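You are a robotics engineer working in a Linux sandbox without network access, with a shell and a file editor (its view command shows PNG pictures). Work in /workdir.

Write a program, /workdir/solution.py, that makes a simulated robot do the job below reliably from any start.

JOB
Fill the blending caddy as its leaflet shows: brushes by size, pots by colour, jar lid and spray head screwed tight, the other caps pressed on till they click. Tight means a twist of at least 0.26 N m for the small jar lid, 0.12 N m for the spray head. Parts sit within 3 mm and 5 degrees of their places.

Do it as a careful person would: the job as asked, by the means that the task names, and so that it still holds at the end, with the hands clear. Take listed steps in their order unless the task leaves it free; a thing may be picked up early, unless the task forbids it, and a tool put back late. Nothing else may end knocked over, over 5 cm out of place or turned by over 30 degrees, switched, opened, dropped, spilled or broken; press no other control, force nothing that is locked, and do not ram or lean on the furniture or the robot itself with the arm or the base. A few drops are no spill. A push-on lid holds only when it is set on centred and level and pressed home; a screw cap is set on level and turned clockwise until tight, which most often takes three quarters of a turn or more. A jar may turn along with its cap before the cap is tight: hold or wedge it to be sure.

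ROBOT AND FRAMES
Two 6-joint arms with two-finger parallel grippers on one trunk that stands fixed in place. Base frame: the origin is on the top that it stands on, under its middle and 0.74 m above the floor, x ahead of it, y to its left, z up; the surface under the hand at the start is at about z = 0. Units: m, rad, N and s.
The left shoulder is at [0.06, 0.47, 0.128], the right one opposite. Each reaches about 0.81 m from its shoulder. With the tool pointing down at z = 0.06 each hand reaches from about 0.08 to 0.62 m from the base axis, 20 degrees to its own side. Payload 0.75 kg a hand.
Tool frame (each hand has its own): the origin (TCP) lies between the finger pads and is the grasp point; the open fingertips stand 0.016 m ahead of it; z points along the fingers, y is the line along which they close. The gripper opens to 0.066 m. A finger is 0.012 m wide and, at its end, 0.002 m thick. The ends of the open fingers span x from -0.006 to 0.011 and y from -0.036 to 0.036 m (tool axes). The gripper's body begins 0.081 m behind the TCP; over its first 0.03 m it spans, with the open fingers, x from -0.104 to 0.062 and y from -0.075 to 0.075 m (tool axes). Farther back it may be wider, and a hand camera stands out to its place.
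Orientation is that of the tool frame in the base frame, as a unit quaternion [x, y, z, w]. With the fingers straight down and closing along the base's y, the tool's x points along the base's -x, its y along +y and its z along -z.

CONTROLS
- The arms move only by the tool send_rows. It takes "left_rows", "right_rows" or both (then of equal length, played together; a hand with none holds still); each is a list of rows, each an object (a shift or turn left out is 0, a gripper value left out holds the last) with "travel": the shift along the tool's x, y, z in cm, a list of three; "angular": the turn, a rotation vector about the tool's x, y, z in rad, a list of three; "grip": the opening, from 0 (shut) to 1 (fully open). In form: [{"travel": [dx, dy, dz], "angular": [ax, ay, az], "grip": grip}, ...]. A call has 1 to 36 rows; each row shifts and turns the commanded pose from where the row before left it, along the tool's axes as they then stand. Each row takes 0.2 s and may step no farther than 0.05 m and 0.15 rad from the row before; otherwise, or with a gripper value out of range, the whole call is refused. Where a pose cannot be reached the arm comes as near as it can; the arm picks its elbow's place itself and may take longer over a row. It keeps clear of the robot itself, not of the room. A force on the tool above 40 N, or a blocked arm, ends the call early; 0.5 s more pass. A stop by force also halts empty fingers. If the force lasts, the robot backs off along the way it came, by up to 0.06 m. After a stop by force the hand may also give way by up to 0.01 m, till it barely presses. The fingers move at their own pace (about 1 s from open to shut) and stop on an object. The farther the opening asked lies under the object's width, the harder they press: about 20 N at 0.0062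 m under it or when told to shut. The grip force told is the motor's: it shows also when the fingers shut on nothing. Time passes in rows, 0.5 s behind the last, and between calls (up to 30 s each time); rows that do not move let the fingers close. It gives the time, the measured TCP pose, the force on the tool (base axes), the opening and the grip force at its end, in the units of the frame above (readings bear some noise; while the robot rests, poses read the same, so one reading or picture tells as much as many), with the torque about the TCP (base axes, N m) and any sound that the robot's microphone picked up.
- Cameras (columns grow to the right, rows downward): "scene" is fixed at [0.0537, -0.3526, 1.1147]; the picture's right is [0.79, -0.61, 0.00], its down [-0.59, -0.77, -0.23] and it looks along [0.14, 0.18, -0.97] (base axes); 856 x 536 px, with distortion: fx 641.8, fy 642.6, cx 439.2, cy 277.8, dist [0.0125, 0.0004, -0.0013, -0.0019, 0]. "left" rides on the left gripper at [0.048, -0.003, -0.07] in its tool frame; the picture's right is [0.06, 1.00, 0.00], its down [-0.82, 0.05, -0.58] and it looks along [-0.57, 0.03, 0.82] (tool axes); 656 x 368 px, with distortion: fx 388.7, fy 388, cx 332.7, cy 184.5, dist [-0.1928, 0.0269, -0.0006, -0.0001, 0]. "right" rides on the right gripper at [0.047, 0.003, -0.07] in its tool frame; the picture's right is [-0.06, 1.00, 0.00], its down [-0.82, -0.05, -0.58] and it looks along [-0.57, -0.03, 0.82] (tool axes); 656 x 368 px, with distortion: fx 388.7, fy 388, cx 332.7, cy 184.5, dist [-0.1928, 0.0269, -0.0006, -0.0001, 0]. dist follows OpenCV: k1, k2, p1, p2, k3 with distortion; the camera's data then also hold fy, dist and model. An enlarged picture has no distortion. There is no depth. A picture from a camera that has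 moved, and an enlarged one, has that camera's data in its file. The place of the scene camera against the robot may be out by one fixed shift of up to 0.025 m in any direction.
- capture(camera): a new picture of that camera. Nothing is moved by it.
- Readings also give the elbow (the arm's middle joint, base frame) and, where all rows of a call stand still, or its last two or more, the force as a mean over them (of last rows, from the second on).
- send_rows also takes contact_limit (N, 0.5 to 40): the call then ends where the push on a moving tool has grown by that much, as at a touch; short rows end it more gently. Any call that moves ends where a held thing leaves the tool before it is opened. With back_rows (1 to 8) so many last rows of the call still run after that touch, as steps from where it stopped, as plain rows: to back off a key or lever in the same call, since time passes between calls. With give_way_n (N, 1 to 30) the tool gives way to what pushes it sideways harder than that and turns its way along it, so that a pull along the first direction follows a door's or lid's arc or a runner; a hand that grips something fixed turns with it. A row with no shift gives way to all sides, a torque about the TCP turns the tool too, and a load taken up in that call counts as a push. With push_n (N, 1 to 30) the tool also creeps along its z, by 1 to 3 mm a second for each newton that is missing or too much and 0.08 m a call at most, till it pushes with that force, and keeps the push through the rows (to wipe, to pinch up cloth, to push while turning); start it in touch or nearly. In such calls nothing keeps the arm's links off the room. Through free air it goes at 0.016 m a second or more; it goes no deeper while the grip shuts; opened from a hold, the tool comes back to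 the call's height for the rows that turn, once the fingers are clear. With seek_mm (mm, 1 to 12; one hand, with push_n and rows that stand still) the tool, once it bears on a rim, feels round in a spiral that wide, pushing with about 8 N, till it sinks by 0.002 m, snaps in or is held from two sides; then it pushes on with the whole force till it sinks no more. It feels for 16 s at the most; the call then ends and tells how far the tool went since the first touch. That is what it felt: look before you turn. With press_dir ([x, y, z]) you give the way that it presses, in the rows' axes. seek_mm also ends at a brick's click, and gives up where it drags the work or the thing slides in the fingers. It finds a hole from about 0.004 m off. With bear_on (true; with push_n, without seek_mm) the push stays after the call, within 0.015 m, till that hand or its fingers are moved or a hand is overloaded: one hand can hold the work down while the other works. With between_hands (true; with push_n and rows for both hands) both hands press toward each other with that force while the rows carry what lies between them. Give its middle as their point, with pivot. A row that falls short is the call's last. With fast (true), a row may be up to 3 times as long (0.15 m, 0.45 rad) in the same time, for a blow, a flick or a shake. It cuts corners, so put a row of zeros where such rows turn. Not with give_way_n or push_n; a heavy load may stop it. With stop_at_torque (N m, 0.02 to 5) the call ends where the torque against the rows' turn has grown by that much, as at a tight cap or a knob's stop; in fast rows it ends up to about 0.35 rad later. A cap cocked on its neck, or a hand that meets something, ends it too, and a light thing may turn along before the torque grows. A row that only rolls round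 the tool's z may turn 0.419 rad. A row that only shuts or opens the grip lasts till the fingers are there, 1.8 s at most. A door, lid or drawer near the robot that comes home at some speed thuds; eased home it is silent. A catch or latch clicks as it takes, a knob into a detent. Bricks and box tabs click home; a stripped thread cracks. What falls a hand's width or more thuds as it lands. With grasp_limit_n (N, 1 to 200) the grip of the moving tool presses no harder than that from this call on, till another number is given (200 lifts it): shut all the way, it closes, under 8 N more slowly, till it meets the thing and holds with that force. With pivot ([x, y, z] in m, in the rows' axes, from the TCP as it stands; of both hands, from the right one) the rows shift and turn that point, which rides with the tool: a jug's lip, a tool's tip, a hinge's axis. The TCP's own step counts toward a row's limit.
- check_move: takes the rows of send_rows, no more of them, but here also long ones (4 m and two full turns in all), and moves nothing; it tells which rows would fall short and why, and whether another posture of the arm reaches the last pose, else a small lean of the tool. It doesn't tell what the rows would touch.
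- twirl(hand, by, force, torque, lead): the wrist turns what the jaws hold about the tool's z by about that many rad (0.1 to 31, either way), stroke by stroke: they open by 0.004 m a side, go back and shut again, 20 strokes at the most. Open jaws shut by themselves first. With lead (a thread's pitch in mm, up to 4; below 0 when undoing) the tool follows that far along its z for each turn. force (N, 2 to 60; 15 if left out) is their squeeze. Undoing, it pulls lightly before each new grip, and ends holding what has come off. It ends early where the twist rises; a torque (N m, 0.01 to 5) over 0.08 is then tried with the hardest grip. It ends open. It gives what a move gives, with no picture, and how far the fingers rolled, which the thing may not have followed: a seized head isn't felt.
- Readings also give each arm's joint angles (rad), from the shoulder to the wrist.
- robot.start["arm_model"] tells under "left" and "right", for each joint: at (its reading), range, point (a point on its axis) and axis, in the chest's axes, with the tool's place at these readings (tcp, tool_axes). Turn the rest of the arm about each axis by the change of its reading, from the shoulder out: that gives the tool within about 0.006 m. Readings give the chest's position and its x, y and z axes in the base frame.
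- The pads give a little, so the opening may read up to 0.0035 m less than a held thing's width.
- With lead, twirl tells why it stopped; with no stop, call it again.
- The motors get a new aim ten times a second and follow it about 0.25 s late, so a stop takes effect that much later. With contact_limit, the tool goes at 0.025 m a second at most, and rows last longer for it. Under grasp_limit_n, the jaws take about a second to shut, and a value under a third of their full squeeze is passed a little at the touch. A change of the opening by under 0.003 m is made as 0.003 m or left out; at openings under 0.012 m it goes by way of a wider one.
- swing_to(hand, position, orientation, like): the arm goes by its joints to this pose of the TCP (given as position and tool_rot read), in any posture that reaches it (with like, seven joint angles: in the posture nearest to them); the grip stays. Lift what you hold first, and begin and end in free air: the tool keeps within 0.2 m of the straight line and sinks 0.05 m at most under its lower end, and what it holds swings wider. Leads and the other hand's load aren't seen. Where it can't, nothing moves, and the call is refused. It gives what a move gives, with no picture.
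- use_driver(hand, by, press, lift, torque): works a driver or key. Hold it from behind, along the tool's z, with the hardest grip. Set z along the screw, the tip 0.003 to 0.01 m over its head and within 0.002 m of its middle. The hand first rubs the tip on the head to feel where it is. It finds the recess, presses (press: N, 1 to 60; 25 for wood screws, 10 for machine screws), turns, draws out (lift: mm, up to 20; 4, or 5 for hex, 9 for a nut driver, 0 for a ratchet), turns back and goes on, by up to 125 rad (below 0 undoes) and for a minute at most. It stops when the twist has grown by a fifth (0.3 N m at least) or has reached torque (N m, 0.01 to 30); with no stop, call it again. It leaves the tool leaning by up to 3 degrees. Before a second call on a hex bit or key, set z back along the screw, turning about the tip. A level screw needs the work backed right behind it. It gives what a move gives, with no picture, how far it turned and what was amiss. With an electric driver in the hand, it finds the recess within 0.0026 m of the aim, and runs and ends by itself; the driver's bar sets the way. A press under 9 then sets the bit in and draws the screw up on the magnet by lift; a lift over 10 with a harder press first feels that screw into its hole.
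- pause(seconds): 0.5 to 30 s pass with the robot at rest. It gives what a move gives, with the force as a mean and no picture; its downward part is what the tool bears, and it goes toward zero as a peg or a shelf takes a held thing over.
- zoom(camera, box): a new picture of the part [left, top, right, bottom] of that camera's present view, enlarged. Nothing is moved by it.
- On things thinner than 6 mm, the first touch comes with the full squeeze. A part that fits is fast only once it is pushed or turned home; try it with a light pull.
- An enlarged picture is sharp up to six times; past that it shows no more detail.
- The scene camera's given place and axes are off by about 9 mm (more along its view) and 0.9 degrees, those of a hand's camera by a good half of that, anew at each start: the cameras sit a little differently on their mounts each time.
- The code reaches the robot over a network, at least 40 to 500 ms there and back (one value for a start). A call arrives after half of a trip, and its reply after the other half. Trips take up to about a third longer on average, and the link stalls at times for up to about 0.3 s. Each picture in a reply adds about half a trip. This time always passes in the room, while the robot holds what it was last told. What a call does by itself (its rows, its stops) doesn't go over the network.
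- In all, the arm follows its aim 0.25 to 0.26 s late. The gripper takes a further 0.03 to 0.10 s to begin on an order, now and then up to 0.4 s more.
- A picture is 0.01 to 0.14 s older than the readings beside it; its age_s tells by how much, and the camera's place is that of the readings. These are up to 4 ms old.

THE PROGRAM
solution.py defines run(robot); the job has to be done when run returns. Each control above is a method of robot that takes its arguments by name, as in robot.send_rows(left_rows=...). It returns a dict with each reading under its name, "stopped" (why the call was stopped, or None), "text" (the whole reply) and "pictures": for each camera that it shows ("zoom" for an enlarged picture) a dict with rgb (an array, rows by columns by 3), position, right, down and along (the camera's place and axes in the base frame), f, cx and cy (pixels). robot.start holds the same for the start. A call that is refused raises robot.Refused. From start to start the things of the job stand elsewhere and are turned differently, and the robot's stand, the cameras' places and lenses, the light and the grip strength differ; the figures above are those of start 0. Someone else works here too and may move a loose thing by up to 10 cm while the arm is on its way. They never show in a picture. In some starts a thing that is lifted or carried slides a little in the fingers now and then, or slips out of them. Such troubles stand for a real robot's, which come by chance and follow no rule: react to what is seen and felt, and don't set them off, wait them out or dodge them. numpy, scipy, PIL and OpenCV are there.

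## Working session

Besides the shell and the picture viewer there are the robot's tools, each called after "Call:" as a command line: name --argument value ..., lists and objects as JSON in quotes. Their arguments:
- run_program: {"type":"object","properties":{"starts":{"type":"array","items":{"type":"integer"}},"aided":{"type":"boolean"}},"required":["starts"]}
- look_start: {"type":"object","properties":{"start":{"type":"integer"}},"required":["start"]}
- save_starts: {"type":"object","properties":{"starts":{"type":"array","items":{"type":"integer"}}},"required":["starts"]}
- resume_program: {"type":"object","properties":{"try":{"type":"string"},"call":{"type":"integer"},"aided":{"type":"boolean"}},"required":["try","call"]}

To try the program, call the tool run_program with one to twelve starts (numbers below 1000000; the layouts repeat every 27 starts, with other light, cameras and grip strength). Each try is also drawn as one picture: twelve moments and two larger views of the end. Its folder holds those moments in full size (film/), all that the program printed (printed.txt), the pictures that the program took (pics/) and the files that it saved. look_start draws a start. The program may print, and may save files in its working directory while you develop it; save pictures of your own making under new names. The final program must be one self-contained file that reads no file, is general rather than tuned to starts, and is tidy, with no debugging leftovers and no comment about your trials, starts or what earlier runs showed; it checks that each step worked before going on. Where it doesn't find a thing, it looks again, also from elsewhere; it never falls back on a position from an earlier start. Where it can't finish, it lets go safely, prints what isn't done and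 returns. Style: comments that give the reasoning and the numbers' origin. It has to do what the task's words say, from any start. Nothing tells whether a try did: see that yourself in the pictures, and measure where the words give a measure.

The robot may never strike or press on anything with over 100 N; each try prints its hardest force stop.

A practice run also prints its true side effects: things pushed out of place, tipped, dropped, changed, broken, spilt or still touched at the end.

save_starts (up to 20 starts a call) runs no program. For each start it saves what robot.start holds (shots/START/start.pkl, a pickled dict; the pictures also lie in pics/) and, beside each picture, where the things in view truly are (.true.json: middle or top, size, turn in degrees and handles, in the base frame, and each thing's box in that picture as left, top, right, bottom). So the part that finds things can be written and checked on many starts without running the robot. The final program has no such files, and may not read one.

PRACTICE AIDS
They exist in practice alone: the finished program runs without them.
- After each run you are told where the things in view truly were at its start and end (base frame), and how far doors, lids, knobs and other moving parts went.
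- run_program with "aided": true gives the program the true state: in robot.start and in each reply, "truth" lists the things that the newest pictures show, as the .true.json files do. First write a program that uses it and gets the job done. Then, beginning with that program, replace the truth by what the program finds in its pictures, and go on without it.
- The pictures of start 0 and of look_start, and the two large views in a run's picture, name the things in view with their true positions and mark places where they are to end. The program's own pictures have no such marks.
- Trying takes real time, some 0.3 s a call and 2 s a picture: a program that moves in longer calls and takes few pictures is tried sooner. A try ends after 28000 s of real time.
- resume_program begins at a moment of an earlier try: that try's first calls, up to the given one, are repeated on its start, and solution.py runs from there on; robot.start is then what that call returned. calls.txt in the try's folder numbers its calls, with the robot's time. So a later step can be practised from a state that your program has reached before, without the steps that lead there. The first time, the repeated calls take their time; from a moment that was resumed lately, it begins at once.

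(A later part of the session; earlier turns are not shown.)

```bash
cd /workdir; ls; wc -l src/*.py; cat src/10_head.py; cat src/20_arm.py
```

```text
build.py
data
dev
pics
runs
shots
solution.py
src
start0
tmp
   116 src/10_head.py
   319 src/20_arm.py
   262 src/30_view.py
   407 src/40_shapes.py
   167 src/50_space.py
   104 src/60_find.py
   182 src/65_relief.py
   320 src/70_cell.py
   350 src/80_hands.py
   394 src/90_job.py
  2621 total
"""Fill the blending caddy as its leaflet shows."""
import collections
import contextlib
import copy
import itertools

import cv2
import numpy as np
from scipy.linalg import block_diag
from scipy.optimize import least_squares
from scipy.spatial import cKDTree
from scipy.spatial.transform import Rotation

MM = 1e-3
DEG = np.pi / 180
X, Y, Z = np.eye(3)


class Trouble(Exception):
    """A step did not work out; the text says what was seen or felt."""


# ------------------------------------------------------------------------------------------------
# Poses are 4 x 4 matrices. Nearly everything takes stacks of them, so that many are tried at once.
# ------------------------------------------------------------------------------------------------

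def shift(offset):
    offset = np.asarray(offset, float)
    pose = np.broadcast_to(np.eye(4), offset.shape[:-1] + (4, 4)).copy()
    pose[..., :3, 3] = offset
    return pose


def turn(axis, angle):
    """Turn about the x, y or z axis (axis = 0, 1, 2)."""
    angle = np.asarray(angle, float)
    pose = shift(np.zeros(angle.shape + (3,)))
    a, b = (axis + 1) % 3, (axis + 2) % 3
    pose[..., a, a] = pose[..., b, b] = np.cos(angle)
    pose[..., b, a] = np.sin(angle)
    pose[..., a, b] = -np.sin(angle)
    return pose


def twist(vector):
    """Pose from a rotation vector followed by a shift (six numbers)."""
    vector = np.asarray(vector, float)
    pose = shift(vector[..., 3:])
    pose[..., :3, :3] = Rotation.from_rotvec(vector[..., :3].reshape(-1, 3)).as_matrix().reshape(
        vector.shape[:-1] + (3, 3))
    return pose


def untwist(pose):
    turns = Rotation.from_matrix(pose[..., :3, :3].reshape(-1, 3, 3)).as_rotvec()
    return np.concatenate([turns.reshape(pose.shape[:-2] + (3,)), pose[..., :3, 3]], -1)


def inverse(pose):
    back = np.zeros_like(pose)
    back[..., :3, :3] = np.swapaxes(pose[..., :3, :3], -1, -2)
    back[..., :3, 3] = -(back[..., :3, :3] @ pose[..., :3, 3:])[..., 0]
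    back[..., 3, 3] = 1
    return back


def moved(pose, points):
    """Points (n x 3) carried by one pose or by each of a stack."""
    return points @ np.swapaxes(pose[..., :3, :3], -1, -2) + pose[..., None, :3, 3]


def spot(pose, point):
    return pose[..., :3, :3] @ np.asarray(point, float) + pose[..., :3, 3]


def length(vector):
    return np.linalg.norm(vector, axis=-1)


def unit(vector):
    return vector / (length(vector)[..., None] + 1e-12)


def angle_between(a, b):
    return np.arctan2(length(np.cross(a, b)), np.sum(a * b, -1))


def swing(a, b):
    """The shortest turn that takes direction a to direction b."""
    vector = unit(np.cross(a, b)) * angle_between(a, b)[..., None]
    return twist(np.concatenate([vector, 0 * vector], -1))


def about(point, pose):
    """The same turn, made about a point."""
    return shift(point) @ pose @ shift(-np.asarray(point))


def heading(vector):
    return np.arctan2(vector[..., 1], vector[..., 0])


def wrapped(angle):
    return (angle + np.pi) % (2 * np.pi) - np.pi


def grid(*axes):
    """All combinations of the given values, one per row."""
    return np.stack(np.meshgrid(*axes, indexing='ij'), -1).reshape(-1, len(axes)).astype(float)


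def circle(count):
    angles = np.arange(count) * 2 * np.pi / count
    return np.c_[np.cos(angles), np.sin(angles), 0 * angles]


# ------------------------------------------------------------------------------------------------
# The arms
# ------------------------------------------------------------------------------------------------

# Link lengths and joint ranges of robot.start["arm_model"], for joint angles of zero with upper
# arm, forearm and hand all pointing up.
UPPER_ARM = np.array([0.05955, 0, 0.3])
FOREARM = 0.3
HAND = shift([0, 0, 0.1997]) @ twist([0, -0.0008, -0.0008, 0, 0, 0])
JOINT_LOW = np.array([-3.054, -1.815, 0.035, -3.054, 0.2, -3.054])  # wrist kept bent one way
JOINT_HIGH = np.array([3.054, 1.221, 3.106, 3.054, 2.199, 3.054])
JOINT_RESERVE = 0.05    # the command leads a joint by up to 0.04 rad and has to stay in range too
FULL_OPENING = 0.066

# Mass (kg), link number and centre of the moving links, as published for this make of arm.
LINK_MASSES = [(0.79, 1, [0.02, 0, 0.2]), (0.74, 3, [0, 0, 0.16]),
               (0.115, 4, [0, 0, 0.04]), (0.6, 5, [-0.012, 0, 0.11])]
# How far each joint gives way per N m, and how far friction lets it trail its command (rad; at
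# the shoulder more with the load). Measured by approaching poses from both sides.
GIVE = np.array([4.3, 2.7, 3.5, 11.5, 9.5, 38]) * 1e-3
FRICTION_LAG = np.array([4.5, 6, 7.3, 2.3, 2, 4.5]) * 1e-3
FRICTION_LAG_PER_LOAD = np.array([0, 0.85, 0, 0, 0, 0]) * 1e-3
MAX_ROWS = 36


def link_frames(angles):
    """The frame behind each of the six joints and that of the tool, from the shoulder."""
    waist = turn(2, angles[..., 0])
    upper = waist @ turn(1, angles[..., 1])
    elbow = upper @ shift(UPPER_ARM) @ turn(1, angles[..., 2])
    fore = elbow @ turn(2, angles[..., 3])
    wrist = fore @ shift(FOREARM * Z) @ turn(1, angles[..., 4])
    roll = wrist @ turn(2, angles[..., 5])
    return np.stack([waist, upper, elbow, fore, wrist, roll, roll @ HAND], -3)


def joint_axes(frames):
    """A point on each joint's axis, and the axis."""
    axes = [frames[..., joint, :3, axis] for joint, axis in enumerate((2, 1, 1, 2, 1, 2))]
    return frames[..., :6, :3, 3], np.stack(axes, -2)


def joint_torques(frames, point, force, moment=0 * Z):
    """What a force at a point and a moment amount to at each joint."""
    pivots, axes = joint_axes(frames)
    return np.sum(axes * (np.cross(point[..., None, :] - pivots, force) + moment), -1)


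def weight_torques(frames):
    return sum(joint_torques(frames, spot(frames[..., link, :, :], centre), -9.81 * mass * Z)
               * (np.arange(6) <= link) for mass, link, centre in LINK_MASSES)


def solve_angles(tool):
    """Joint angles, elbow up, for a tool pose from the shoulder; NaN where it is out of reach."""
    roll = tool @ inverse(HAND)
    wrist = roll[..., :3, 3]
    upper, kink = length(UPPER_ARM), np.arctan2(UPPER_ARM[0], UPPER_ARM[2])
    cosine = (length(wrist) ** 2 - upper ** 2 - FOREARM ** 2) / (2 * upper * FOREARM)
    bend = np.arccos(np.clip(cosine, -1, 1))
    waist = heading(wrist)
    shoulder = (np.arctan2(length(wrist[..., :2]), wrist[..., 2]) - kink
                - np.arctan2(FOREARM * np.sin(bend), upper + FOREARM * np.cos(bend)))
    rest = inverse(turn(2, waist) @ turn(1, shoulder + bend + kink)) @ roll
    angles = np.stack([waist, shoulder, bend + kink, heading(rest[..., :3, 2]),
                       np.arccos(np.clip(rest[..., 2, 2], -1, 1)),
                       np.arctan2(rest[..., 2, 1], -rest[..., 2, 0])], -1)
    # Nearly stretched (under 0.35 rad of bend), the arm can no longer be steered along its length.
    return np.where(bend[..., None] > 0.35, angles, np.nan)


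def span(a, b):
    """About how far the hand's outermost parts move between two postures, in metres."""
    return length((a - b) * [0.5, 0.5, 0.4, 0.22, 0.22, 0.11])


class Arm:
    """One arm, steered by its true joint angles.

    The motors' readings are off by constant angles, and the joints sag and trail their command.
    Calibration gives the first, and the second is added to every command. What is left is a
    scatter of about 0.5 mm at the end of each move, which only short, guided steps get below.
    """

    # Expected size of what calibration finds: joint offsets, flexing per N m at shoulder and
    # elbow, the camera on its mount (turn, shift) and the arm on the table (turn, shift).
    SPREAD = np.r_[[0.04] * 6, [0.001] * 2, [0.008] * 3, [0.006] * 3, [0.002] * 3, [0.003] * 3]

    def __init__(self, robot, name):
        self.robot, self.name = robot, name
        side = 1 if name == 'left' else -1
        self.shoulder = shift([0.06, 0.47 * side, 0.128])
        self.signs = np.array([-side, 1, 1, -side, 1, -side])    # the left arm is a mirror image
        self.held = None            # the part in the fingers
        self.hold = None            # how it is meant to be held, while the fingers are at it
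        self.origin = None          # where it was taken from
        self.first_grasp = None     # its pose in the tool frame when it was taken
        self.grasp = None           # and when it was last seen
        self.sent = None            # the commanded pose, which the rows are relative to
        self.sides = np.zeros(6)    # the way each joint last moved
        self.trim = np.zeros(6)     # what the command lacked at the last fine move
        self.white = None           # the colour of the bare table in this arm's camera
        self.heard = ''             # the sounds since this was last cleared
        self.calibrate(np.zeros(len(self.SPREAD)))
        self.take_readings(robot.start)
        self.goal = self.angles
        picture = robot.start['pictures'][name]
        self.stated_mount = inverse(self.stated_tool(self.readings)) @ stated_camera(picture)
        self.lens = View(picture, self)    # to work out what the camera would show

    # -- geometry --

    def calibrate(self, errors):
        self.errors = errors
        self.offsets = errors[:6]
        self.flex = np.r_[0, errors[6:8], 0, 0, 0]
        self.mount_error = twist(errors[8:14])
        self.base = self.shoulder @ twist(errors[14:20])

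    def true_angles(self, readings):
        angles = readings + self.offsets
        return angles + self.flex * weight_torques(link_frames(angles))

    def tool_at(self, angles):
        return self.base @ link_frames(angles)[..., 6, :, :]

    def stated_tool(self, readings):
        return self.shoulder @ link_frames(readings)[..., 6, :, :]

    def in_range(self, angles):
        """Within the joints' ranges, with the wrist off the waist's axis, which it cannot be steered across."""
        readings, shoulder = angles - self.offsets, angles[..., 1]
        out = UPPER_ARM[0] * np.cos(shoulder) + UPPER_ARM[2] * np.sin(shoulder) + FOREARM * np.sin(shoulder + angles[..., 2])
        return np.all((readings > JOINT_LOW + JOINT_RESERVE) & (readings < JOINT_HIGH - JOINT_RESERVE), -1) & (out > 0.08)

    def angles_for(self, tool):
        """True joint angles for true tool poses; NaN where the arm cannot take them."""
        angles = solve_angles(inverse(self.base) @ tool)
        angles = wrapped(angles - self.offsets) + self.offsets
        return np.where(self.in_range(angles)[..., None], angles, np.nan)

    @property
    def angles(self):
        return self.true_angles(self.readings)

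    @property
    def tool(self):
        return self.tool_at(self.angles)

    @property
    def mount(self):
        return self.stated_mount @ self.mount_error

    def cargo(self):
        return [] if self.held is None else [solid.at(self.tool @ self.grasp) for solid in self.held.shape.bulk]

    def holds_its_width(self):
        """The pads give, so that the opening reads up to 3.5 mm less than the part is wide."""
        return max(self.hold.width - 5 * MM, 0.8 * MM) < self.opening < self.hold.width + 2 * MM

    # -- talking to the robot --

    def take_readings(self, reply):
        """Joint readings come in steps of 0.1 degree; the TCP's 0.1 mm steps sharpen them."""
        coarse = np.array(reply[self.name + '_joint angles'])[[0, 1, 3, 4, 5, 6]] * self.signs
        frames = self.shoulder @ link_frames(coarse)
        pivots, axes = joint_axes(frames)
        lever = np.cross(axes, frames[6, :3, 3] - pivots).T
        miss = np.array(reply[self.name + '_position']) - frames[6, :3, 3]
        self.readings = coarse + lever.T @ np.linalg.solve(lever @ lever.T + 0.06 ** 2 * np.eye(3), miss)
        self.opening = reply[self.name + '_gripper_width']
        self.moment = np.array(reply[self.name + '_moment'])
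        self.heard += ' '.join(line for line in reply['text'].split('\n') if line.startswith('heard'))

    def commands(self, path, sides, load=None):
        """Motor commands that bring the joints to these angles and let the tool bear a load."""
        frames = link_frames(path)
        weight = weight_torques(frames)
        torque = -weight
        if load is not None:
            torque = torque + joint_torques(frames, frames[..., 6, :3, 3], load[:3], load[3:])
        lag = sides * (FRICTION_LAG + FRICTION_LAG_PER_LOAD * abs(torque))
        return path - self.offsets - self.flex * weight + GIVE * torque + lag + self.trim

    def take_hold(self):
        """Command the pose that the arm is in. After a stop the commanded pose isn't known."""
        command = self.commands(self.angles, 0 * self.sides)
        pose = self.stated_tool(command)
        like = np.insert(command * self.signs, 2, 0)
        try:
            reply = self.robot.swing_to(hand=self.name, position=pose[:3, 3].tolist(), like=like.tolist(),
                                        orientation=Rotation.from_matrix(pose[:3, :3]).as_quat().tolist())
        except self.robot.Refused as refusal:
            raise Trouble(f'the {self.name} arm takes no command: {refusal}')
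        self.sent = pose
        self.take_readings(reply)

    def send(self, commands, grips=None):
        """Send motor commands, one per row."""
        if self.sent is None:
            self.take_hold()
        self.send_poses(self.stated_tool(commands), grips)

    def send_poses(self, poses, grips=None):
        """Send tool poses as the robot reckons them, in as many calls as it takes."""
        rows, last = [], self.sent
        for index, pose in enumerate(poses):
            step = untwist(inverse(last) @ pose)
            pieces = int(max(length(step[:3]) / 0.148, length(step[3:]) / 0.049)) + 1
            for piece in range(1, pieces + 1):
                part = untwist(inverse(twist(step * (piece - 1) / pieces)) @ twist(step * piece / pieces))
                rows.append({'travel': (part[3:] * 100).tolist(), 'angular': part[:3].tolist()})
                if grips is not None:
                    rows[-1]['grip'] = float(np.clip(grips[index] / FULL_OPENING, 0, 1))
            last = pose
        for first in range(0, len(rows), MAX_ROWS):
            self.sent = None
            reply = self.robot.send_rows(**{self.name + '_rows': rows[first:first + MAX_ROWS]})
            self.take_readings(reply)
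            if reply['stopped']:
                raise Trouble(f'the {self.name} arm was stopped: {reply["stopped"]}')
        self.sent = last

    # -- moving --

    def timed(self, path, speed):
        """One set of angles per row along a path, starting and ending gently."""
        steps = untwist(inverse(self.tool_at(path[:-1])) @ self.tool_at(path[1:]))
        rows = np.max([length(steps[:, 3:]) / 0.035, length(steps[:, :3]) / 0.135,
                       abs(np.diff(path, axis=0)).max(1) / 0.16], 0) / speed
        along = np.r_[0, np.cumsum(rows + 1e-9)]
        count = int(np.ceil(along[-1] + min(2, along[-1])))
        pace = np.minimum(np.minimum(np.arange(1, count + 1), np.arange(count, 0, -1)), 3)
        marks = np.cumsum(pace) / pace.sum() * along[-1]
        return np.stack([np.interp(marks, along, column) for column in path.T], 1)

    def follow(self, *legs, speed=1.0, opening=None, load=None, free=True):
        """Go along paths in joint space, slowing down between them. A free move has to arrive."""
        anchor = self.angles
        path = np.vstack([self.timed(leg, speed) for leg in legs])
        self.trim = self.trim * np.exp(-span(anchor, path[-1]) / 0.1)
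        sides = []
        for angles in path:
            going = abs(angles - anchor) > 0.003    # less than that is within the scatter
            self.sides = np.where(going, np.sign(angles - anchor), self.sides)
            anchor = np.where(going, angles, anchor)
            sides.append(self.sides)
        self.goal = path[-1]
        self.send(self.commands(path, np.array(sides), load), None if opening is None else [opening] * len(path))
        # Nearly stretched, the arm stops up to 0.02 m short of a posture by friction alone.
        if free and span(self.angles, self.goal) > 0.03:
            self.sent = None
            raise Trouble(f'the {self.name} arm fell short by {span(self.angles, self.goal):.3f} m')

    def guide(self, pose, touching=False, load=None):
        """One short step that also makes up for what the last one missed. It tells how far the
        tool stays above the pose. Where it may touch something, only a slow drift in height is made up for."""
        now, aim = self.angles, self.tool_at(self.goal)
        if touching:
            aim[2, 3] = np.clip(aim[2, 3], self.tool[2, 3] - 0.4 * MM, self.tool[2, 3] + 0.4 * MM)
        aim, goal = self.angles_for(np.array([aim, pose]))
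        if np.isnan([aim, goal]).any():
            raise Trouble(f'the {self.name} arm is at the end of its reach')
        # Gain and ramp were tuned on the arm: they leave about 0.5 mm after four steps.
        self.trim = self.trim + 0.45 * (aim - now)
        self.sides = np.clip((goal - now) / 0.002, -1, 1)
        self.goal = goal
        self.send(self.commands(goal[None], self.sides, load))
        return self.tool[2, 3] - pose[2, 3]

    def ease(self, angles):
        """1 for postures well within the arm's ranges, down to 0 where it is hard to steer."""
        readings = angles - self.offsets
        spare = np.minimum(readings - JOINT_LOW - [0, 0, 0.5, 0, 0, 0], JOINT_HIGH - readings)
        return np.clip(spare / [0.3, 0.3, 0.5, 0.3, 0.35, 0.3], 0, 1).min(-1)

    def line(self, *poses, start=None):
        """The joint path that takes the tool straight from pose to pose."""
        start = self.angles if start is None else start
        tools, last = [], self.tool_at(start)
        for pose in poses:
            step = untwist(inverse(last) @ pose)
            count = int(max(length(step[:3]) / 0.03, length(step[3:]) / 0.006)) + 1
            tools.append(last @ twist(np.arange(1, count + 1)[:, None] / count * step))
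            last = pose
        path = np.vstack([start, self.angles_for(np.concatenate(tools))])
        if not abs(np.diff(path, axis=0)).max() < 0.35:
            raise Trouble(f'the {self.name} arm cannot go straight there')
        return path

    def seek(self):
        """Let the tool feel round for a hole in a small spiral, pressing down lightly."""
        down = -self.tool[2, :3]
        reply = self.robot.send_rows(**{self.name + '_rows': [{}, {}]}, push_n=8, seek_mm=3, press_dir=down.tolist())
        self.take_readings(reply)
        self.sent, self.goal = None, self.angles

    def roll(self, angle):
        """Turn the last joint alone. It tells the moment against that turn, with the joint's friction."""
        if self.sent is None:
            self.take_hold()
        steps = np.linspace(0, angle, int(abs(angle) / 0.14) + 2)[1:]
        self.send_poses(self.sent @ turn(2, steps))
        self.goal = self.angles
        return -np.sign(angle) * self.moment @ self.stated_tool(self.readings)[:3, 2]

    def grip(self, opening):
        """Move the fingers only, and wait for them. Under a full squeeze a thin tube would read as nothing."""
        if self.sent is None:
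            self.take_hold()
        row = {'grip': float(np.clip(opening / FULL_OPENING, 0, 1))}
        thin = opening == 0 and self.hold.width < 6 * MM
        reply = self.robot.send_rows(**{self.name + '_rows': [row]}, grasp_limit_n=12 if thin else 200)
        self.take_readings(reply)
        if reply['stopped']:
            self.sent = None
```

```bash
cd /workdir; cat src/30_view.py; cat src/50_space.py
```

```text
# ------------------------------------------------------------------------------------------------
# Pictures, and fitting the edges of a known shape to them
# ------------------------------------------------------------------------------------------------

def stated_camera(picture):
    pose = shift(picture['position'])
    left, _, right = np.linalg.svd(np.array([picture['right'], picture['down'], picture['along']]).T)
    pose[:3, :3] = left @ right
    return pose


def finger_section(z, opening):
    """The x range and the inner and outer y of a finger, a wedge, at this z of the tool frame."""
    back = 0.016 - z
    return (-0.004 - 0.213 * back, 0.009 + 0.373 * back,
            opening / 2, opening / 2 + np.minimum(0.002 + 0.386 * back, 0.024))


class Lens:
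    """What a camera shows from a pose."""

    def __init__(self, picture):
        self.size = np.array(picture['rgb'].shape[1::-1])
        self.focal = np.array([picture['f'], picture.get('fy', picture['f'])])
        self.centre = np.array([picture['cx'], picture['cy']])
        self.dist = picture.get('dist', [0] * 5)
        self.pose = stated_camera(picture)

    @property
    def eye(self):
        return self.pose[:3, 3]

    def pixels(self, points):
        """Pixel and depth of points of the world. Far outside the picture the lens model is capped."""
        local = (points - self.eye) @ self.pose[:3, :3]
        depth = local[..., 2]
        x, y = (local[..., axis] / np.maximum(depth, 1e-4) for axis in (0, 1))
        k1, k2, p1, p2, _ = self.dist
        r2 = np.minimum(x * x + y * y, 2.2)
        gain = 1 + k1 * r2 + k2 * r2 * r2
        skew = 2 * np.clip(p1 * y + p2 * x, -0.01, 0.01)
        bent = np.stack([x * (gain + skew) + p2 * r2, y * (gain + skew) + p1 * r2], -1)
        return np.clip(self.centre + self.focal * bent, -2e4, 2e4), depth

    def on_level(self, pixels, height):
        """The points at a height that these pixels show."""
        matrix = np.array([[self.focal[0], 0, self.centre[0]], [0, self.focal[1], self.centre[1]], [0, 0, 1]])
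        flat = cv2.undistortPointsIter(np.array(pixels, float).reshape(-1, 1, 2), matrix, np.array(self.dist, float),
                                       None, None, (cv2.TERM_CRITERIA_COUNT, 30, 0))[:, 0]
        rays = np.c_[flat, np.ones(len(flat))] @ self.pose[:3, :3].T
        return self.eye + rays * ((height - self.eye[2]) / rays[:, 2:])


class View(Lens):
    """A picture of a hand camera, with the true place of the camera."""

    def __init__(self, picture, arm):
        super().__init__(picture)
        self.rgb = np.ascontiguousarray(picture['rgb'][..., :3])
        self.stated = self.pose
        self.arm, self.readings, self.opening = arm, arm.readings, arm.opening
        self.place()

    def place(self):
        """Work out the camera's true pose from the arm's present calibration."""
        arm = self.arm
        self.pose = (arm.tool_at(arm.true_angles(self.readings)) @ inverse(arm.stated_tool(self.readings))
                     @ self.stated @ arm.mount_error)
        self.tool = self.pose @ inverse(arm.mount)
        self.fingers = np.zeros(self.rgb.shape[:2], np.uint8)
        # Each finger in slices, its outer face narrower than its inner one, and the slide behind it.
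        slices = [[[x, y, z + MM] for y, top in ((inner - 0.6 * MM + 0.06 * (0.016 - z), high), (outer, 0.0124 - 0.21 * z))
                   for x in (low - MM, top + MM)]
                  for z in np.linspace(0.016, -0.056, 7) for low, high, inner, outer in [finger_section(z, self.opening)]]
        bodies = [np.vstack(pair) for pair in zip(slices, slices[1:])]
        bodies.append(grid([-0.02, 0.0285], self.opening / 2 + np.linspace(0.01, 0.06, 6), [-0.06, -0.045]))
        for side, body in itertools.product((-1, 1), bodies):
            pixels, depth = self.pixels(moved(self.tool, body * [1, side, 1]))
            if np.sum(depth > 0.005) > 2:
                cv2.fillConvexPoly(self.fingers, cv2.convexHull(np.rint(pixels[depth > 0.005]).astype(np.int32)), 1)

    def shows(self, pixels):
        """Whether pixels lie in the picture and beside the fingers."""
        index = np.clip(np.rint(pixels).astype(int), 0, self.size - 1)
        return np.all((pixels > 2) & (pixels < self.size - 3), -1) & (self.fingers[index[..., 1], index[..., 0]] == 0)

    def smooth(self, blur):
        """The picture with the bare table as a grey of 170, whatever the camera's gain and cast."""
        return cv2.GaussianBlur(self.rgb.astype(np.float32), (0, 0), blur) * (170 / self.arm.white).astype(np.float32)


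def sample(image, pixels):
    """Values of an image between its pixels."""
    flat = pixels.reshape(-1, 2).astype(np.float32)
    flat = np.vstack([flat, np.zeros((1024 - len(flat) % 1024, 2), np.float32)]).reshape(-1, 1024, 2)
    values = cv2.remap(image, flat, None, cv2.INTER_LINEAR, borderMode=cv2.BORDER_REPLICATE)
    return values.reshape((-1,) + image.shape[2:])[:pixels.size // 2].reshape(pixels.shape[:-1] + image.shape[2:])


def hidden(points, eye, solids):
    """Whether one of some solids lies between points and an eye. What they just stand on doesn't count."""
    ends = np.array(np.broadcast_arrays(points + 1.5 * MM * unit(eye - points), eye))
    low, high = ends.reshape(-1, 3).min(0, initial=9), ends.reshape(-1, 3).max(0, initial=-9)
    behind = np.zeros(ends.shape[1:-1], bool)
    for solid in solids:
        if np.all((solid.low < high) & (solid.high > low)):
            behind |= solid.crosses(ends)
    return behind


class Edges:
    """Points on the edges of a shape, with the edge's direction there.

    sense is 1 where the picture has to be darker on the left of the edge, and 0 where it may be
    either. group tells the edges apart.
    """

    def __init__(self, pieces):
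        self.points = np.vstack([piece[0] for piece in pieces])
        self.along = np.vstack([np.broadcast_to(piece[1], np.shape(piece[0])) for piece in pieces])
        self.sense = np.concatenate([np.full(len(piece[0]), piece[2]) for piece in pieces])
        self.group = np.concatenate([np.full(len(piece[0]), index) for index, piece in enumerate(pieces)])

    def only(self, keep):
        some = copy.copy(self)
        some.points, some.along, some.sense, some.group = (values[keep] for values in (self.points, self.along, self.sense, self.group))
        return some

    def seen_from(self, view, pose):
        """Pixels, the direction across the edge in the picture, and which points are in the picture."""
        pixels, depth = view.pixels(moved(pose, self.points))
        ahead = unit(view.pixels(moved(pose, self.points + 1e-4 * self.along))[0] - pixels)
        return pixels, np.stack([-ahead[..., 1], ahead[..., 0]], -1), view.shows(pixels) & (depth > 0.02)


def open_edges(view, shape, pose, blockers):
    """The edges of a shape that neither it nor other solids hide from a camera."""
    edges = shape.edges(spot(inverse(pose), view.eye))
    return edges.only(~hidden(moved(pose, edges.points), view.eye, blockers))


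def contrast(before, after, sense):
    """How much of an edge lies between two colours, whatever the brightness of the picture."""
    change = (after - before) / (0.5 * (after + before).mean(-1, keepdims=True) + 20)
    return np.where(sense > 0, change.mean(-1), np.sqrt(np.mean(change ** 2, -1)))


def score_poses(view, edges, poses, blur):
    """For each pose, how many of the edge points lie on an edge of the picture."""
    image = view.smooth(blur)
    scores = []
    for first in range(0, len(poses), 1000):
        pixels, across, visible = edges.seen_from(view, poses[first:first + 1000])
        strength = contrast(sample(image, pixels - blur * across), sample(image, pixels + blur * across),
                            edges.sense)
        scores.append(np.sum(np.tanh(strength / 0.1) * visible, 1))
    return np.concatenate(scores)


class Fit:
    """The pose of a shape that puts its edges on those of some pictures.

    spread says how far the pose may be from the one given: turns about and shifts along the
    axes of a frame, the shape's own if none is given. reaches (pixels) go from coarse to fine.
    A round part may look thicker or thinner than it is by its slack, as the light falls. That
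    growth is fitted too, or it would be taken for a shift along the line of sight.
    """

    def __init__(self, views, shape, pose, spread, reaches, blockers=(), frame=None):
        self.pose, self.growth, self.blockers = pose, 0, blockers
        carry = np.eye(4) if frame is None else inverse(pose) @ frame
        ways = untwist(carry @ twist(np.diag(spread) * 1e-3) @ inverse(carry)) * 1e3
        prior = np.linalg.inv(block_diag(ways.T @ ways, shape.slack ** 2) + 1e-12 * np.eye(7))
        images = [view.smooth(0.7) for view in views]

        def search(reach):
            found = [self.search(view, image, shape, reach) for view, image in zip(views, images)]
            return (np.concatenate(column) for column in zip(*found))

        for reach in reaches:
            slope, offsets, strengths = search(reach)
            drift = np.r_[untwist(inverse(pose) @ self.pose), self.growth]
            step = np.zeros(7)
            for width in np.geomspace(reach, max(reach / 4, 0.5), 6):
                misses = offsets - (slope @ step)[:, None]
                merit = np.tanh(strengths / 0.08) / (1 + (misses / width) ** 2) ** 2
                pick = np.arange(len(merit)), merit.argmax(1)
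                # Edges are found to about half a pixel. Their errors are much alike along an edge,
                # so that any number of points counts for no more than 20 a picture.
                weights = merit[pick] / 0.5 ** 2 / (1 + merit[pick].sum() / (20 * len(views)))
                information = slope.T @ (slope * weights[:, None]) + prior
                step = np.linalg.solve(information, slope.T @ (weights * offsets[pick]) - prior @ drift)
            self.pose, self.growth = self.pose @ twist(step[:6]), self.growth + step[6]
        # A point counts as a hit as far as it lies on a clear edge with no much clearer one beside it.
        _, offsets, strengths = search(5)
        here = np.max(strengths * np.clip(2 - abs(offsets) / 0.8, 0, 1), 1, initial=0)
        self.hits = np.tanh(here / 0.04) * np.minimum(here / (0.6 * strengths[:, 0] + 1e-9), 1)
        self.count = self.hits.sum()
        self.share = self.count / max(len(self.hits), 1)
        self.covariance = np.linalg.inv(information)[:6, :6]

    def search(self, view, image, shape, reach):
        """Look across each edge for the three clearest changes of colour. It tells how each point
        moves across its edge with the pose, and how far off and how clear the changes are."""
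        edges = open_edges(view, shape, self.pose, self.blockers)
        outward = unit(edges.points * [1, 1, 0])
        edges.points = edges.points + self.growth * outward
        pixels, across, visible = edges.seen_from(view, self.pose)
        points, pixels, across = edges.points[visible], pixels[visible], across[visible]
        if not len(points):
            return np.zeros((0, 7)), np.zeros((0, 3)), np.zeros((0, 3))
        gradient = np.stack([np.sum((view.pixels(moved(self.pose, points + 1e-5 * axis))[0] - pixels) * across, 1)
                             for axis in np.eye(3)], 1) / 1e-5
        steps = np.arange(-reach - 1.5, reach + 1.6, 0.5)
        line = pixels[:, None] + steps[:, None] * across[:, None]
        aside = across[:, None, ::-1] * [1, -1]
        colours = sum(sample(image, line + side * aside) for side in (-1.2, 0, 1.2)) / 3
        strength = contrast(colours[:, :-2], colours[:, 2:], edges.sense[visible, None])
        before, peak, after = strength[:, :-2], strength[:, 1:-1], strength[:, 2:]
        offsets = steps[2:-2] + 0.25 * (after - before) / np.maximum(2 * peak - before - after, 1e-6)
        floor = np.maximum(0.018, 0.2 * strength.max(1, keepdims=True))
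        peak = np.where((peak >= before) & (peak > after) & (peak > floor), peak, 0)
        best = np.argsort(-peak, 1)[:, :3]
        strengths = np.take_along_axis(peak, best, 1)
        slope = np.c_[np.cross(points, gradient), gradient, np.sum(gradient * outward[visible], 1)]
        return slope, np.take_along_axis(offsets, best, 1) * (strengths > 0), strengths


def fit_around(views, shape, pose, frame, offsets, spread, blockers=()):
    """Fit a shape that may be further off than Fit can see: try it at many offsets (turns and shifts
    in a frame) and refine the likeliest. Another pose has to match clearly better than the given one."""
    poses = frame @ twist(offsets) @ inverse(frame) @ pose
    ends = moved(poses, np.array([shape.bottom * Z, shape.top * Z, 0.02 * X]))
    scores = sum(score_poses(view, open_edges(view, shape, pose, blockers), poses, 3) for view in views)
    scores *= 1 - 0.1 * length(offsets / (abs(offsets).max(0) + 1e-9))
    best = Fit(views, shape, pose, spread, (10, 6, 4, 3, 2), blockers=blockers, frame=frame)
    least, bar = best.count + 2, best.share + 0.15
    for _ in range(3):
        index = scores.argmax()
        scores[length(ends - ends[index]).max(1) < 4 * MM] = -np.inf
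        fit = Fit(views, shape, poses[index], 2 * np.array(spread), (6, 4, 3, 2), blockers=blockers, frame=frame)
        if fit.count > least and fit.share > bar:
            best, bar = fit, fit.share
    return best


class Plan:
    """A level piece of the world, to redraw pictures on as if seen from straight above."""

    def __init__(self, low, high, step):
        self.low, self.step = np.array(low, float), step
        xs, ys = (np.arange(a, b, step) for a, b in zip(low, high))
        self.shape = len(xs), len(ys)
        self.cells = grid(xs, ys).reshape(self.shape + (2,))

    def redraw(self, view, height):
        """The picture on the plane at this height, and where it shows that plane."""
        pixels, depth = view.pixels(np.dstack([self.cells, np.full(self.shape, height)]))
        image = cv2.remap(view.smooth(0.5), pixels.astype(np.float32), None, cv2.INTER_LINEAR)
        return image, view.shows(pixels) & (depth > 0.02)


# ------------------------------------------------------------------------------------------------
# Keeping clear of things
# ------------------------------------------------------------------------------------------------

def box_balls(low, high, pad):
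    """Balls (x, y, z, radius) that stand for a box: large ones inside, small ones along its edges."""
    low, high = np.array(low), np.array(high)
    radius = (high - low).min() / 2
    inner = grid(*(np.linspace(a + radius, b - radius, int((b - a) / radius / 1.7 + 0.1)) for a, b in zip(low, high)))
    outer = grid(*(np.linspace(a, b, int((b - a) / 0.02) + 2) for a, b in zip(low, high)))
    outer = outer[np.sum((outer == low) | (outer == high), 1) >= 2]
    return np.vstack([np.c_[inner, np.full(len(inner), radius + pad)], np.c_[outer, np.full(len(outer), pad)]])


# The gripper in its tool frame, measured in pictures: slide rail, camera, motor, second camera.
GRIPPER_BODY = np.vstack([
    box_balls([-0.025, -0.075, -0.1], [0.042, 0.075, -0.073], 3 * MM),
    box_balls([0.03, -0.011, -0.092], [0.063, 0.011, -0.068], 3 * MM),
    box_balls([-0.03, -0.03, -0.135], [0.03, 0.03, -0.1], 3 * MM),
    box_balls([-0.11, -0.024, -0.14], [-0.025, 0.024, -0.093], 4 * MM)])
WRIST_BALLS = np.array([[0, 0, z, 0.042] for z in (-0.15, -0.175, -0.2)])
FOREARM_BALLS = np.array([[0, 0, z, 0.042] for z in np.linspace(0, 0.27, 10)])
UPPER_ARM_BALLS = np.array([[0, 0, z, 0.05] for z in np.linspace(0.18, 0.3, 4)] + [[0.06, 0, 0.3, 0.055]])
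FAR = 0.03    # more room than this is no better


def finger_balls(opening):
    balls = []
    for z in (0.016, 0.009, 0.001, -0.008, -0.018, -0.029, -0.041, -0.053, -0.065):
        low, high, inner, outer = finger_section(z, opening)
        pad = 0.3 * MM + 0.03 * (0.016 - z)
        balls += [[x, side * y, z, pad] for side in (-1, 1) for y in (inner, outer)
                  for x in np.linspace(low, high, 2 if z > -0.005 else 4)]
    return np.array(balls)


def arm_solids(arm):
    """An arm as an obstacle for the other one."""
    frames = arm.base @ link_frames(arm.angles)
    shoulder, elbow, wrist, tool = frames[1, :3, 3], frames[2, :3, 3], frames[4, :3, 3], frames[6]
    reach = arm.opening / 2
    return [rod(shoulder, elbow, 0.07), rod(elbow, wrist, 0.045), rod(wrist, spot(tool, -0.1 * Z), 0.045),
            box(tool, [-0.025, -0.075, -0.1], [0.063, 0.075, -0.068]),
            box(tool, [-0.11, -0.024, -0.14], [0, 0.024, -0.093])] + [
        box(tool, [low, -reach - width, z - 0.021], [high, reach + width, z])
        for z in (0.016, -0.005, -0.026, -0.047)
        for low, high, _, width in [finger_section(z - 0.021, 0)]] + arm.cargo()


class Space:
    """The room that an arm has, with its fingers at some opening and perhaps a part in them.

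    cargo are balls in the tool frame. upright is the direction in the tool frame that has to keep
    pointing up, for things that could spill.
    """

    def __init__(self, arm, solids, opening, cargo=np.zeros((0, 4)), upright=None):
        self.arm, self.solids, self.upright = arm, solids, upright
        self.hand = np.vstack([GRIPPER_BODY, cargo, finger_balls(opening), WRIST_BALLS])
        self.bulky = len(GRIPPER_BODY) + len(cargo)
        self.radii = np.r_[self.hand[:, 3], FOREARM_BALLS[:, 3], UPPER_ARM_BALLS[:, 3]]

    def room(self, angles, floor=True, allowed=0):
        """For each set of angles the least gap to any obstacle, over what is allowed for each;
        negative if it collides or is NaN.

        Without floor, the table only counts where it is hit: low grasps have to come close to it.
        """
        flat = np.reshape(angles, (-1, 6))
        room = np.full(len(flat), -1.0)
        usable = np.flatnonzero(self.arm.in_range(flat))
        for some in np.split(usable, range(500, len(usable), 500)):
            room[some] = (self.gaps(flat[some], floor) - (allowed[some] if np.ndim(allowed) else allowed)).min(1)
        return room.reshape(np.shape(angles)[:-1])

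    def gaps(self, angles, floor=True):
        """For each set of angles, the gaps to each solid, to the table and to the arm itself."""
        frames = self.arm.base @ link_frames(angles)
        balls = np.concatenate([moved(frames[:, 6], self.hand[:, :3]), moved(frames[:, 3], FOREARM_BALLS[:, :3]),
                                moved(frames[:, 1], UPPER_ARM_BALLS[:, :3])], 1)
        gaps = np.full((len(angles), len(self.solids) + 2), FAR)
        table = (balls[..., 2] - self.radii).min(1)
        gaps[:, -2] = np.where(floor | (table < 0), table, FAR)
        # The hand and its cargo against the arm's own forearm, a rod 0.03 m in radius.
        own = moved(inverse(frames[:, 3]) @ frames[:, 6], self.hand[:self.bulky, :3])
        own[..., 2] -= np.clip(own[..., 2], 0, FOREARM - 0.03)
        own = (length(own) - 0.03 - self.radii[:self.bulky]).min(1)
        gaps[:, -1] = np.where(own < 0, own, FAR)
        low, high = (balls - self.radii[:, None]).min(1) - FAR, (balls + self.radii[:, None]).max(1) + FAR
        for index, solid in enumerate(self.solids):
            near = np.flatnonzero(np.all((high > solid.low) & (low < solid.high), 1))
            if len(near):
                reach = self.radii[:, None] + FAR
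                which, ball = np.nonzero(np.all((balls[near] + reach > solid.low) & (balls[near] - reach < solid.high), 2))
                apart = np.full((len(near), len(self.radii)), FAR)
                apart[which, ball] = solid.distance(balls[near[which], ball]) - self.radii[ball]
                gaps[near, index] = apart.min(1)
        return gaps

    def levelled(self, path):
        """The nearest postures with the cargo upright."""
        if self.upright is None:
            return path
        tools = self.arm.tool_at(path)
        return self.arm.angles_for(about(tools[..., :3, 3], swing(tools[..., :3, :3] @ self.upright, Z)) @ tools)

    def route(self, start, goal, margin=0.012):
        """Legs of a way through free air. Near its two ends it needs no more room than they have."""
        if not self.arm.in_range(goal):
            raise Trouble(f'the {self.arm.name} arm cannot reach there')
        # A joint may have come to rest a little beyond the range that is planned in.
        start = np.clip(start, JOINT_LOW + self.arm.offsets + 1.01 * JOINT_RESERVE, JOINT_HIGH + self.arm.offsets - 1.01 * JOINT_RESERVE)
        ends = np.array([start, goal])
        end_places, end_gaps = self.arm.tool_at(ends)[:, :3, 3], self.gaps(ends)
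        # Only what an end all but touches may be passed closer than 3 mm.
        end_gaps = np.minimum(end_gaps, np.maximum(end_gaps.min(1, keepdims=True), 3 * MM))

        def leg(a, b):
            path = np.linspace(a, b, int(span(a, b) / 0.008) + 2)
            path[1:-1] = self.levelled(path[1:-1]) if len(path) > 2 else path[1:-1]
            if not abs(np.diff(path, axis=0)).max() < 0.25:
                return None
            away = length(self.arm.tool_at(path)[:, None, :3, 3] - end_places)
            needed = np.minimum(margin, (end_gaps - 1.5 * MM + 0.1 * away[..., None]).min(1))
            clear = all(self.room(path[::step], allowed=needed[::step]).min() >= 0 for step in (5, 1))
            return path if clear else None

        def straightened(stops):
            legs, at = [], 0
            while at < len(stops) - 1:
                for to in range(len(stops) - 1, at, -1):
                    path = leg(stops[at], stops[to])
                    if path is not None:
                        break
                else:
                    return None
                legs.append(path)
                at = to
            return legs

        # Straight, or over the top: both ends raised to one height.
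        for height in np.arange(end_places[:, 2].min(), 0.46, 0.04):
            lift = shift(np.maximum(height - end_places[:, 2:], 0) * Z)
            raised = self.arm.angles_for(lift @ self.arm.tool_at(ends))
            legs = straightened([start, *raised[self.room(raised) > margin], goal])
            if legs:
                return legs
        # Else two trees of random stops grow toward each other.
        rng = np.random.default_rng(0)
        trees = [[[start]], [[goal]]]
        for attempt in range(1500):
            mine, other = trees[attempt % 2], trees[1 - attempt % 2]
            stop = start + (goal - start) * rng.uniform(-0.1, 1.1, 6) + rng.normal(size=6) * rng.uniform(0.1, 0.9)
            branch = min(mine, key=lambda stops: span(stops[-1], stop))
            stop = self.levelled(branch[-1] + (stop - branch[-1]) * min(1, 0.3 / span(branch[-1], stop)))
            if self.room(stop) < 0 or leg(branch[-1], stop) is None:
                continue
            mine.append(branch + [stop])
            meet = min(other, key=lambda stops: span(stops[-1], stop))
            if leg(stop, meet[-1]) is not None:
                stops = mine[-1] + meet[::-1]
                legs = straightened(stops[::-1] if attempt % 2 else stops)
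                if legs:
                    return legs
        raise Trouble(f'no free way for the {self.arm.name} arm')
```

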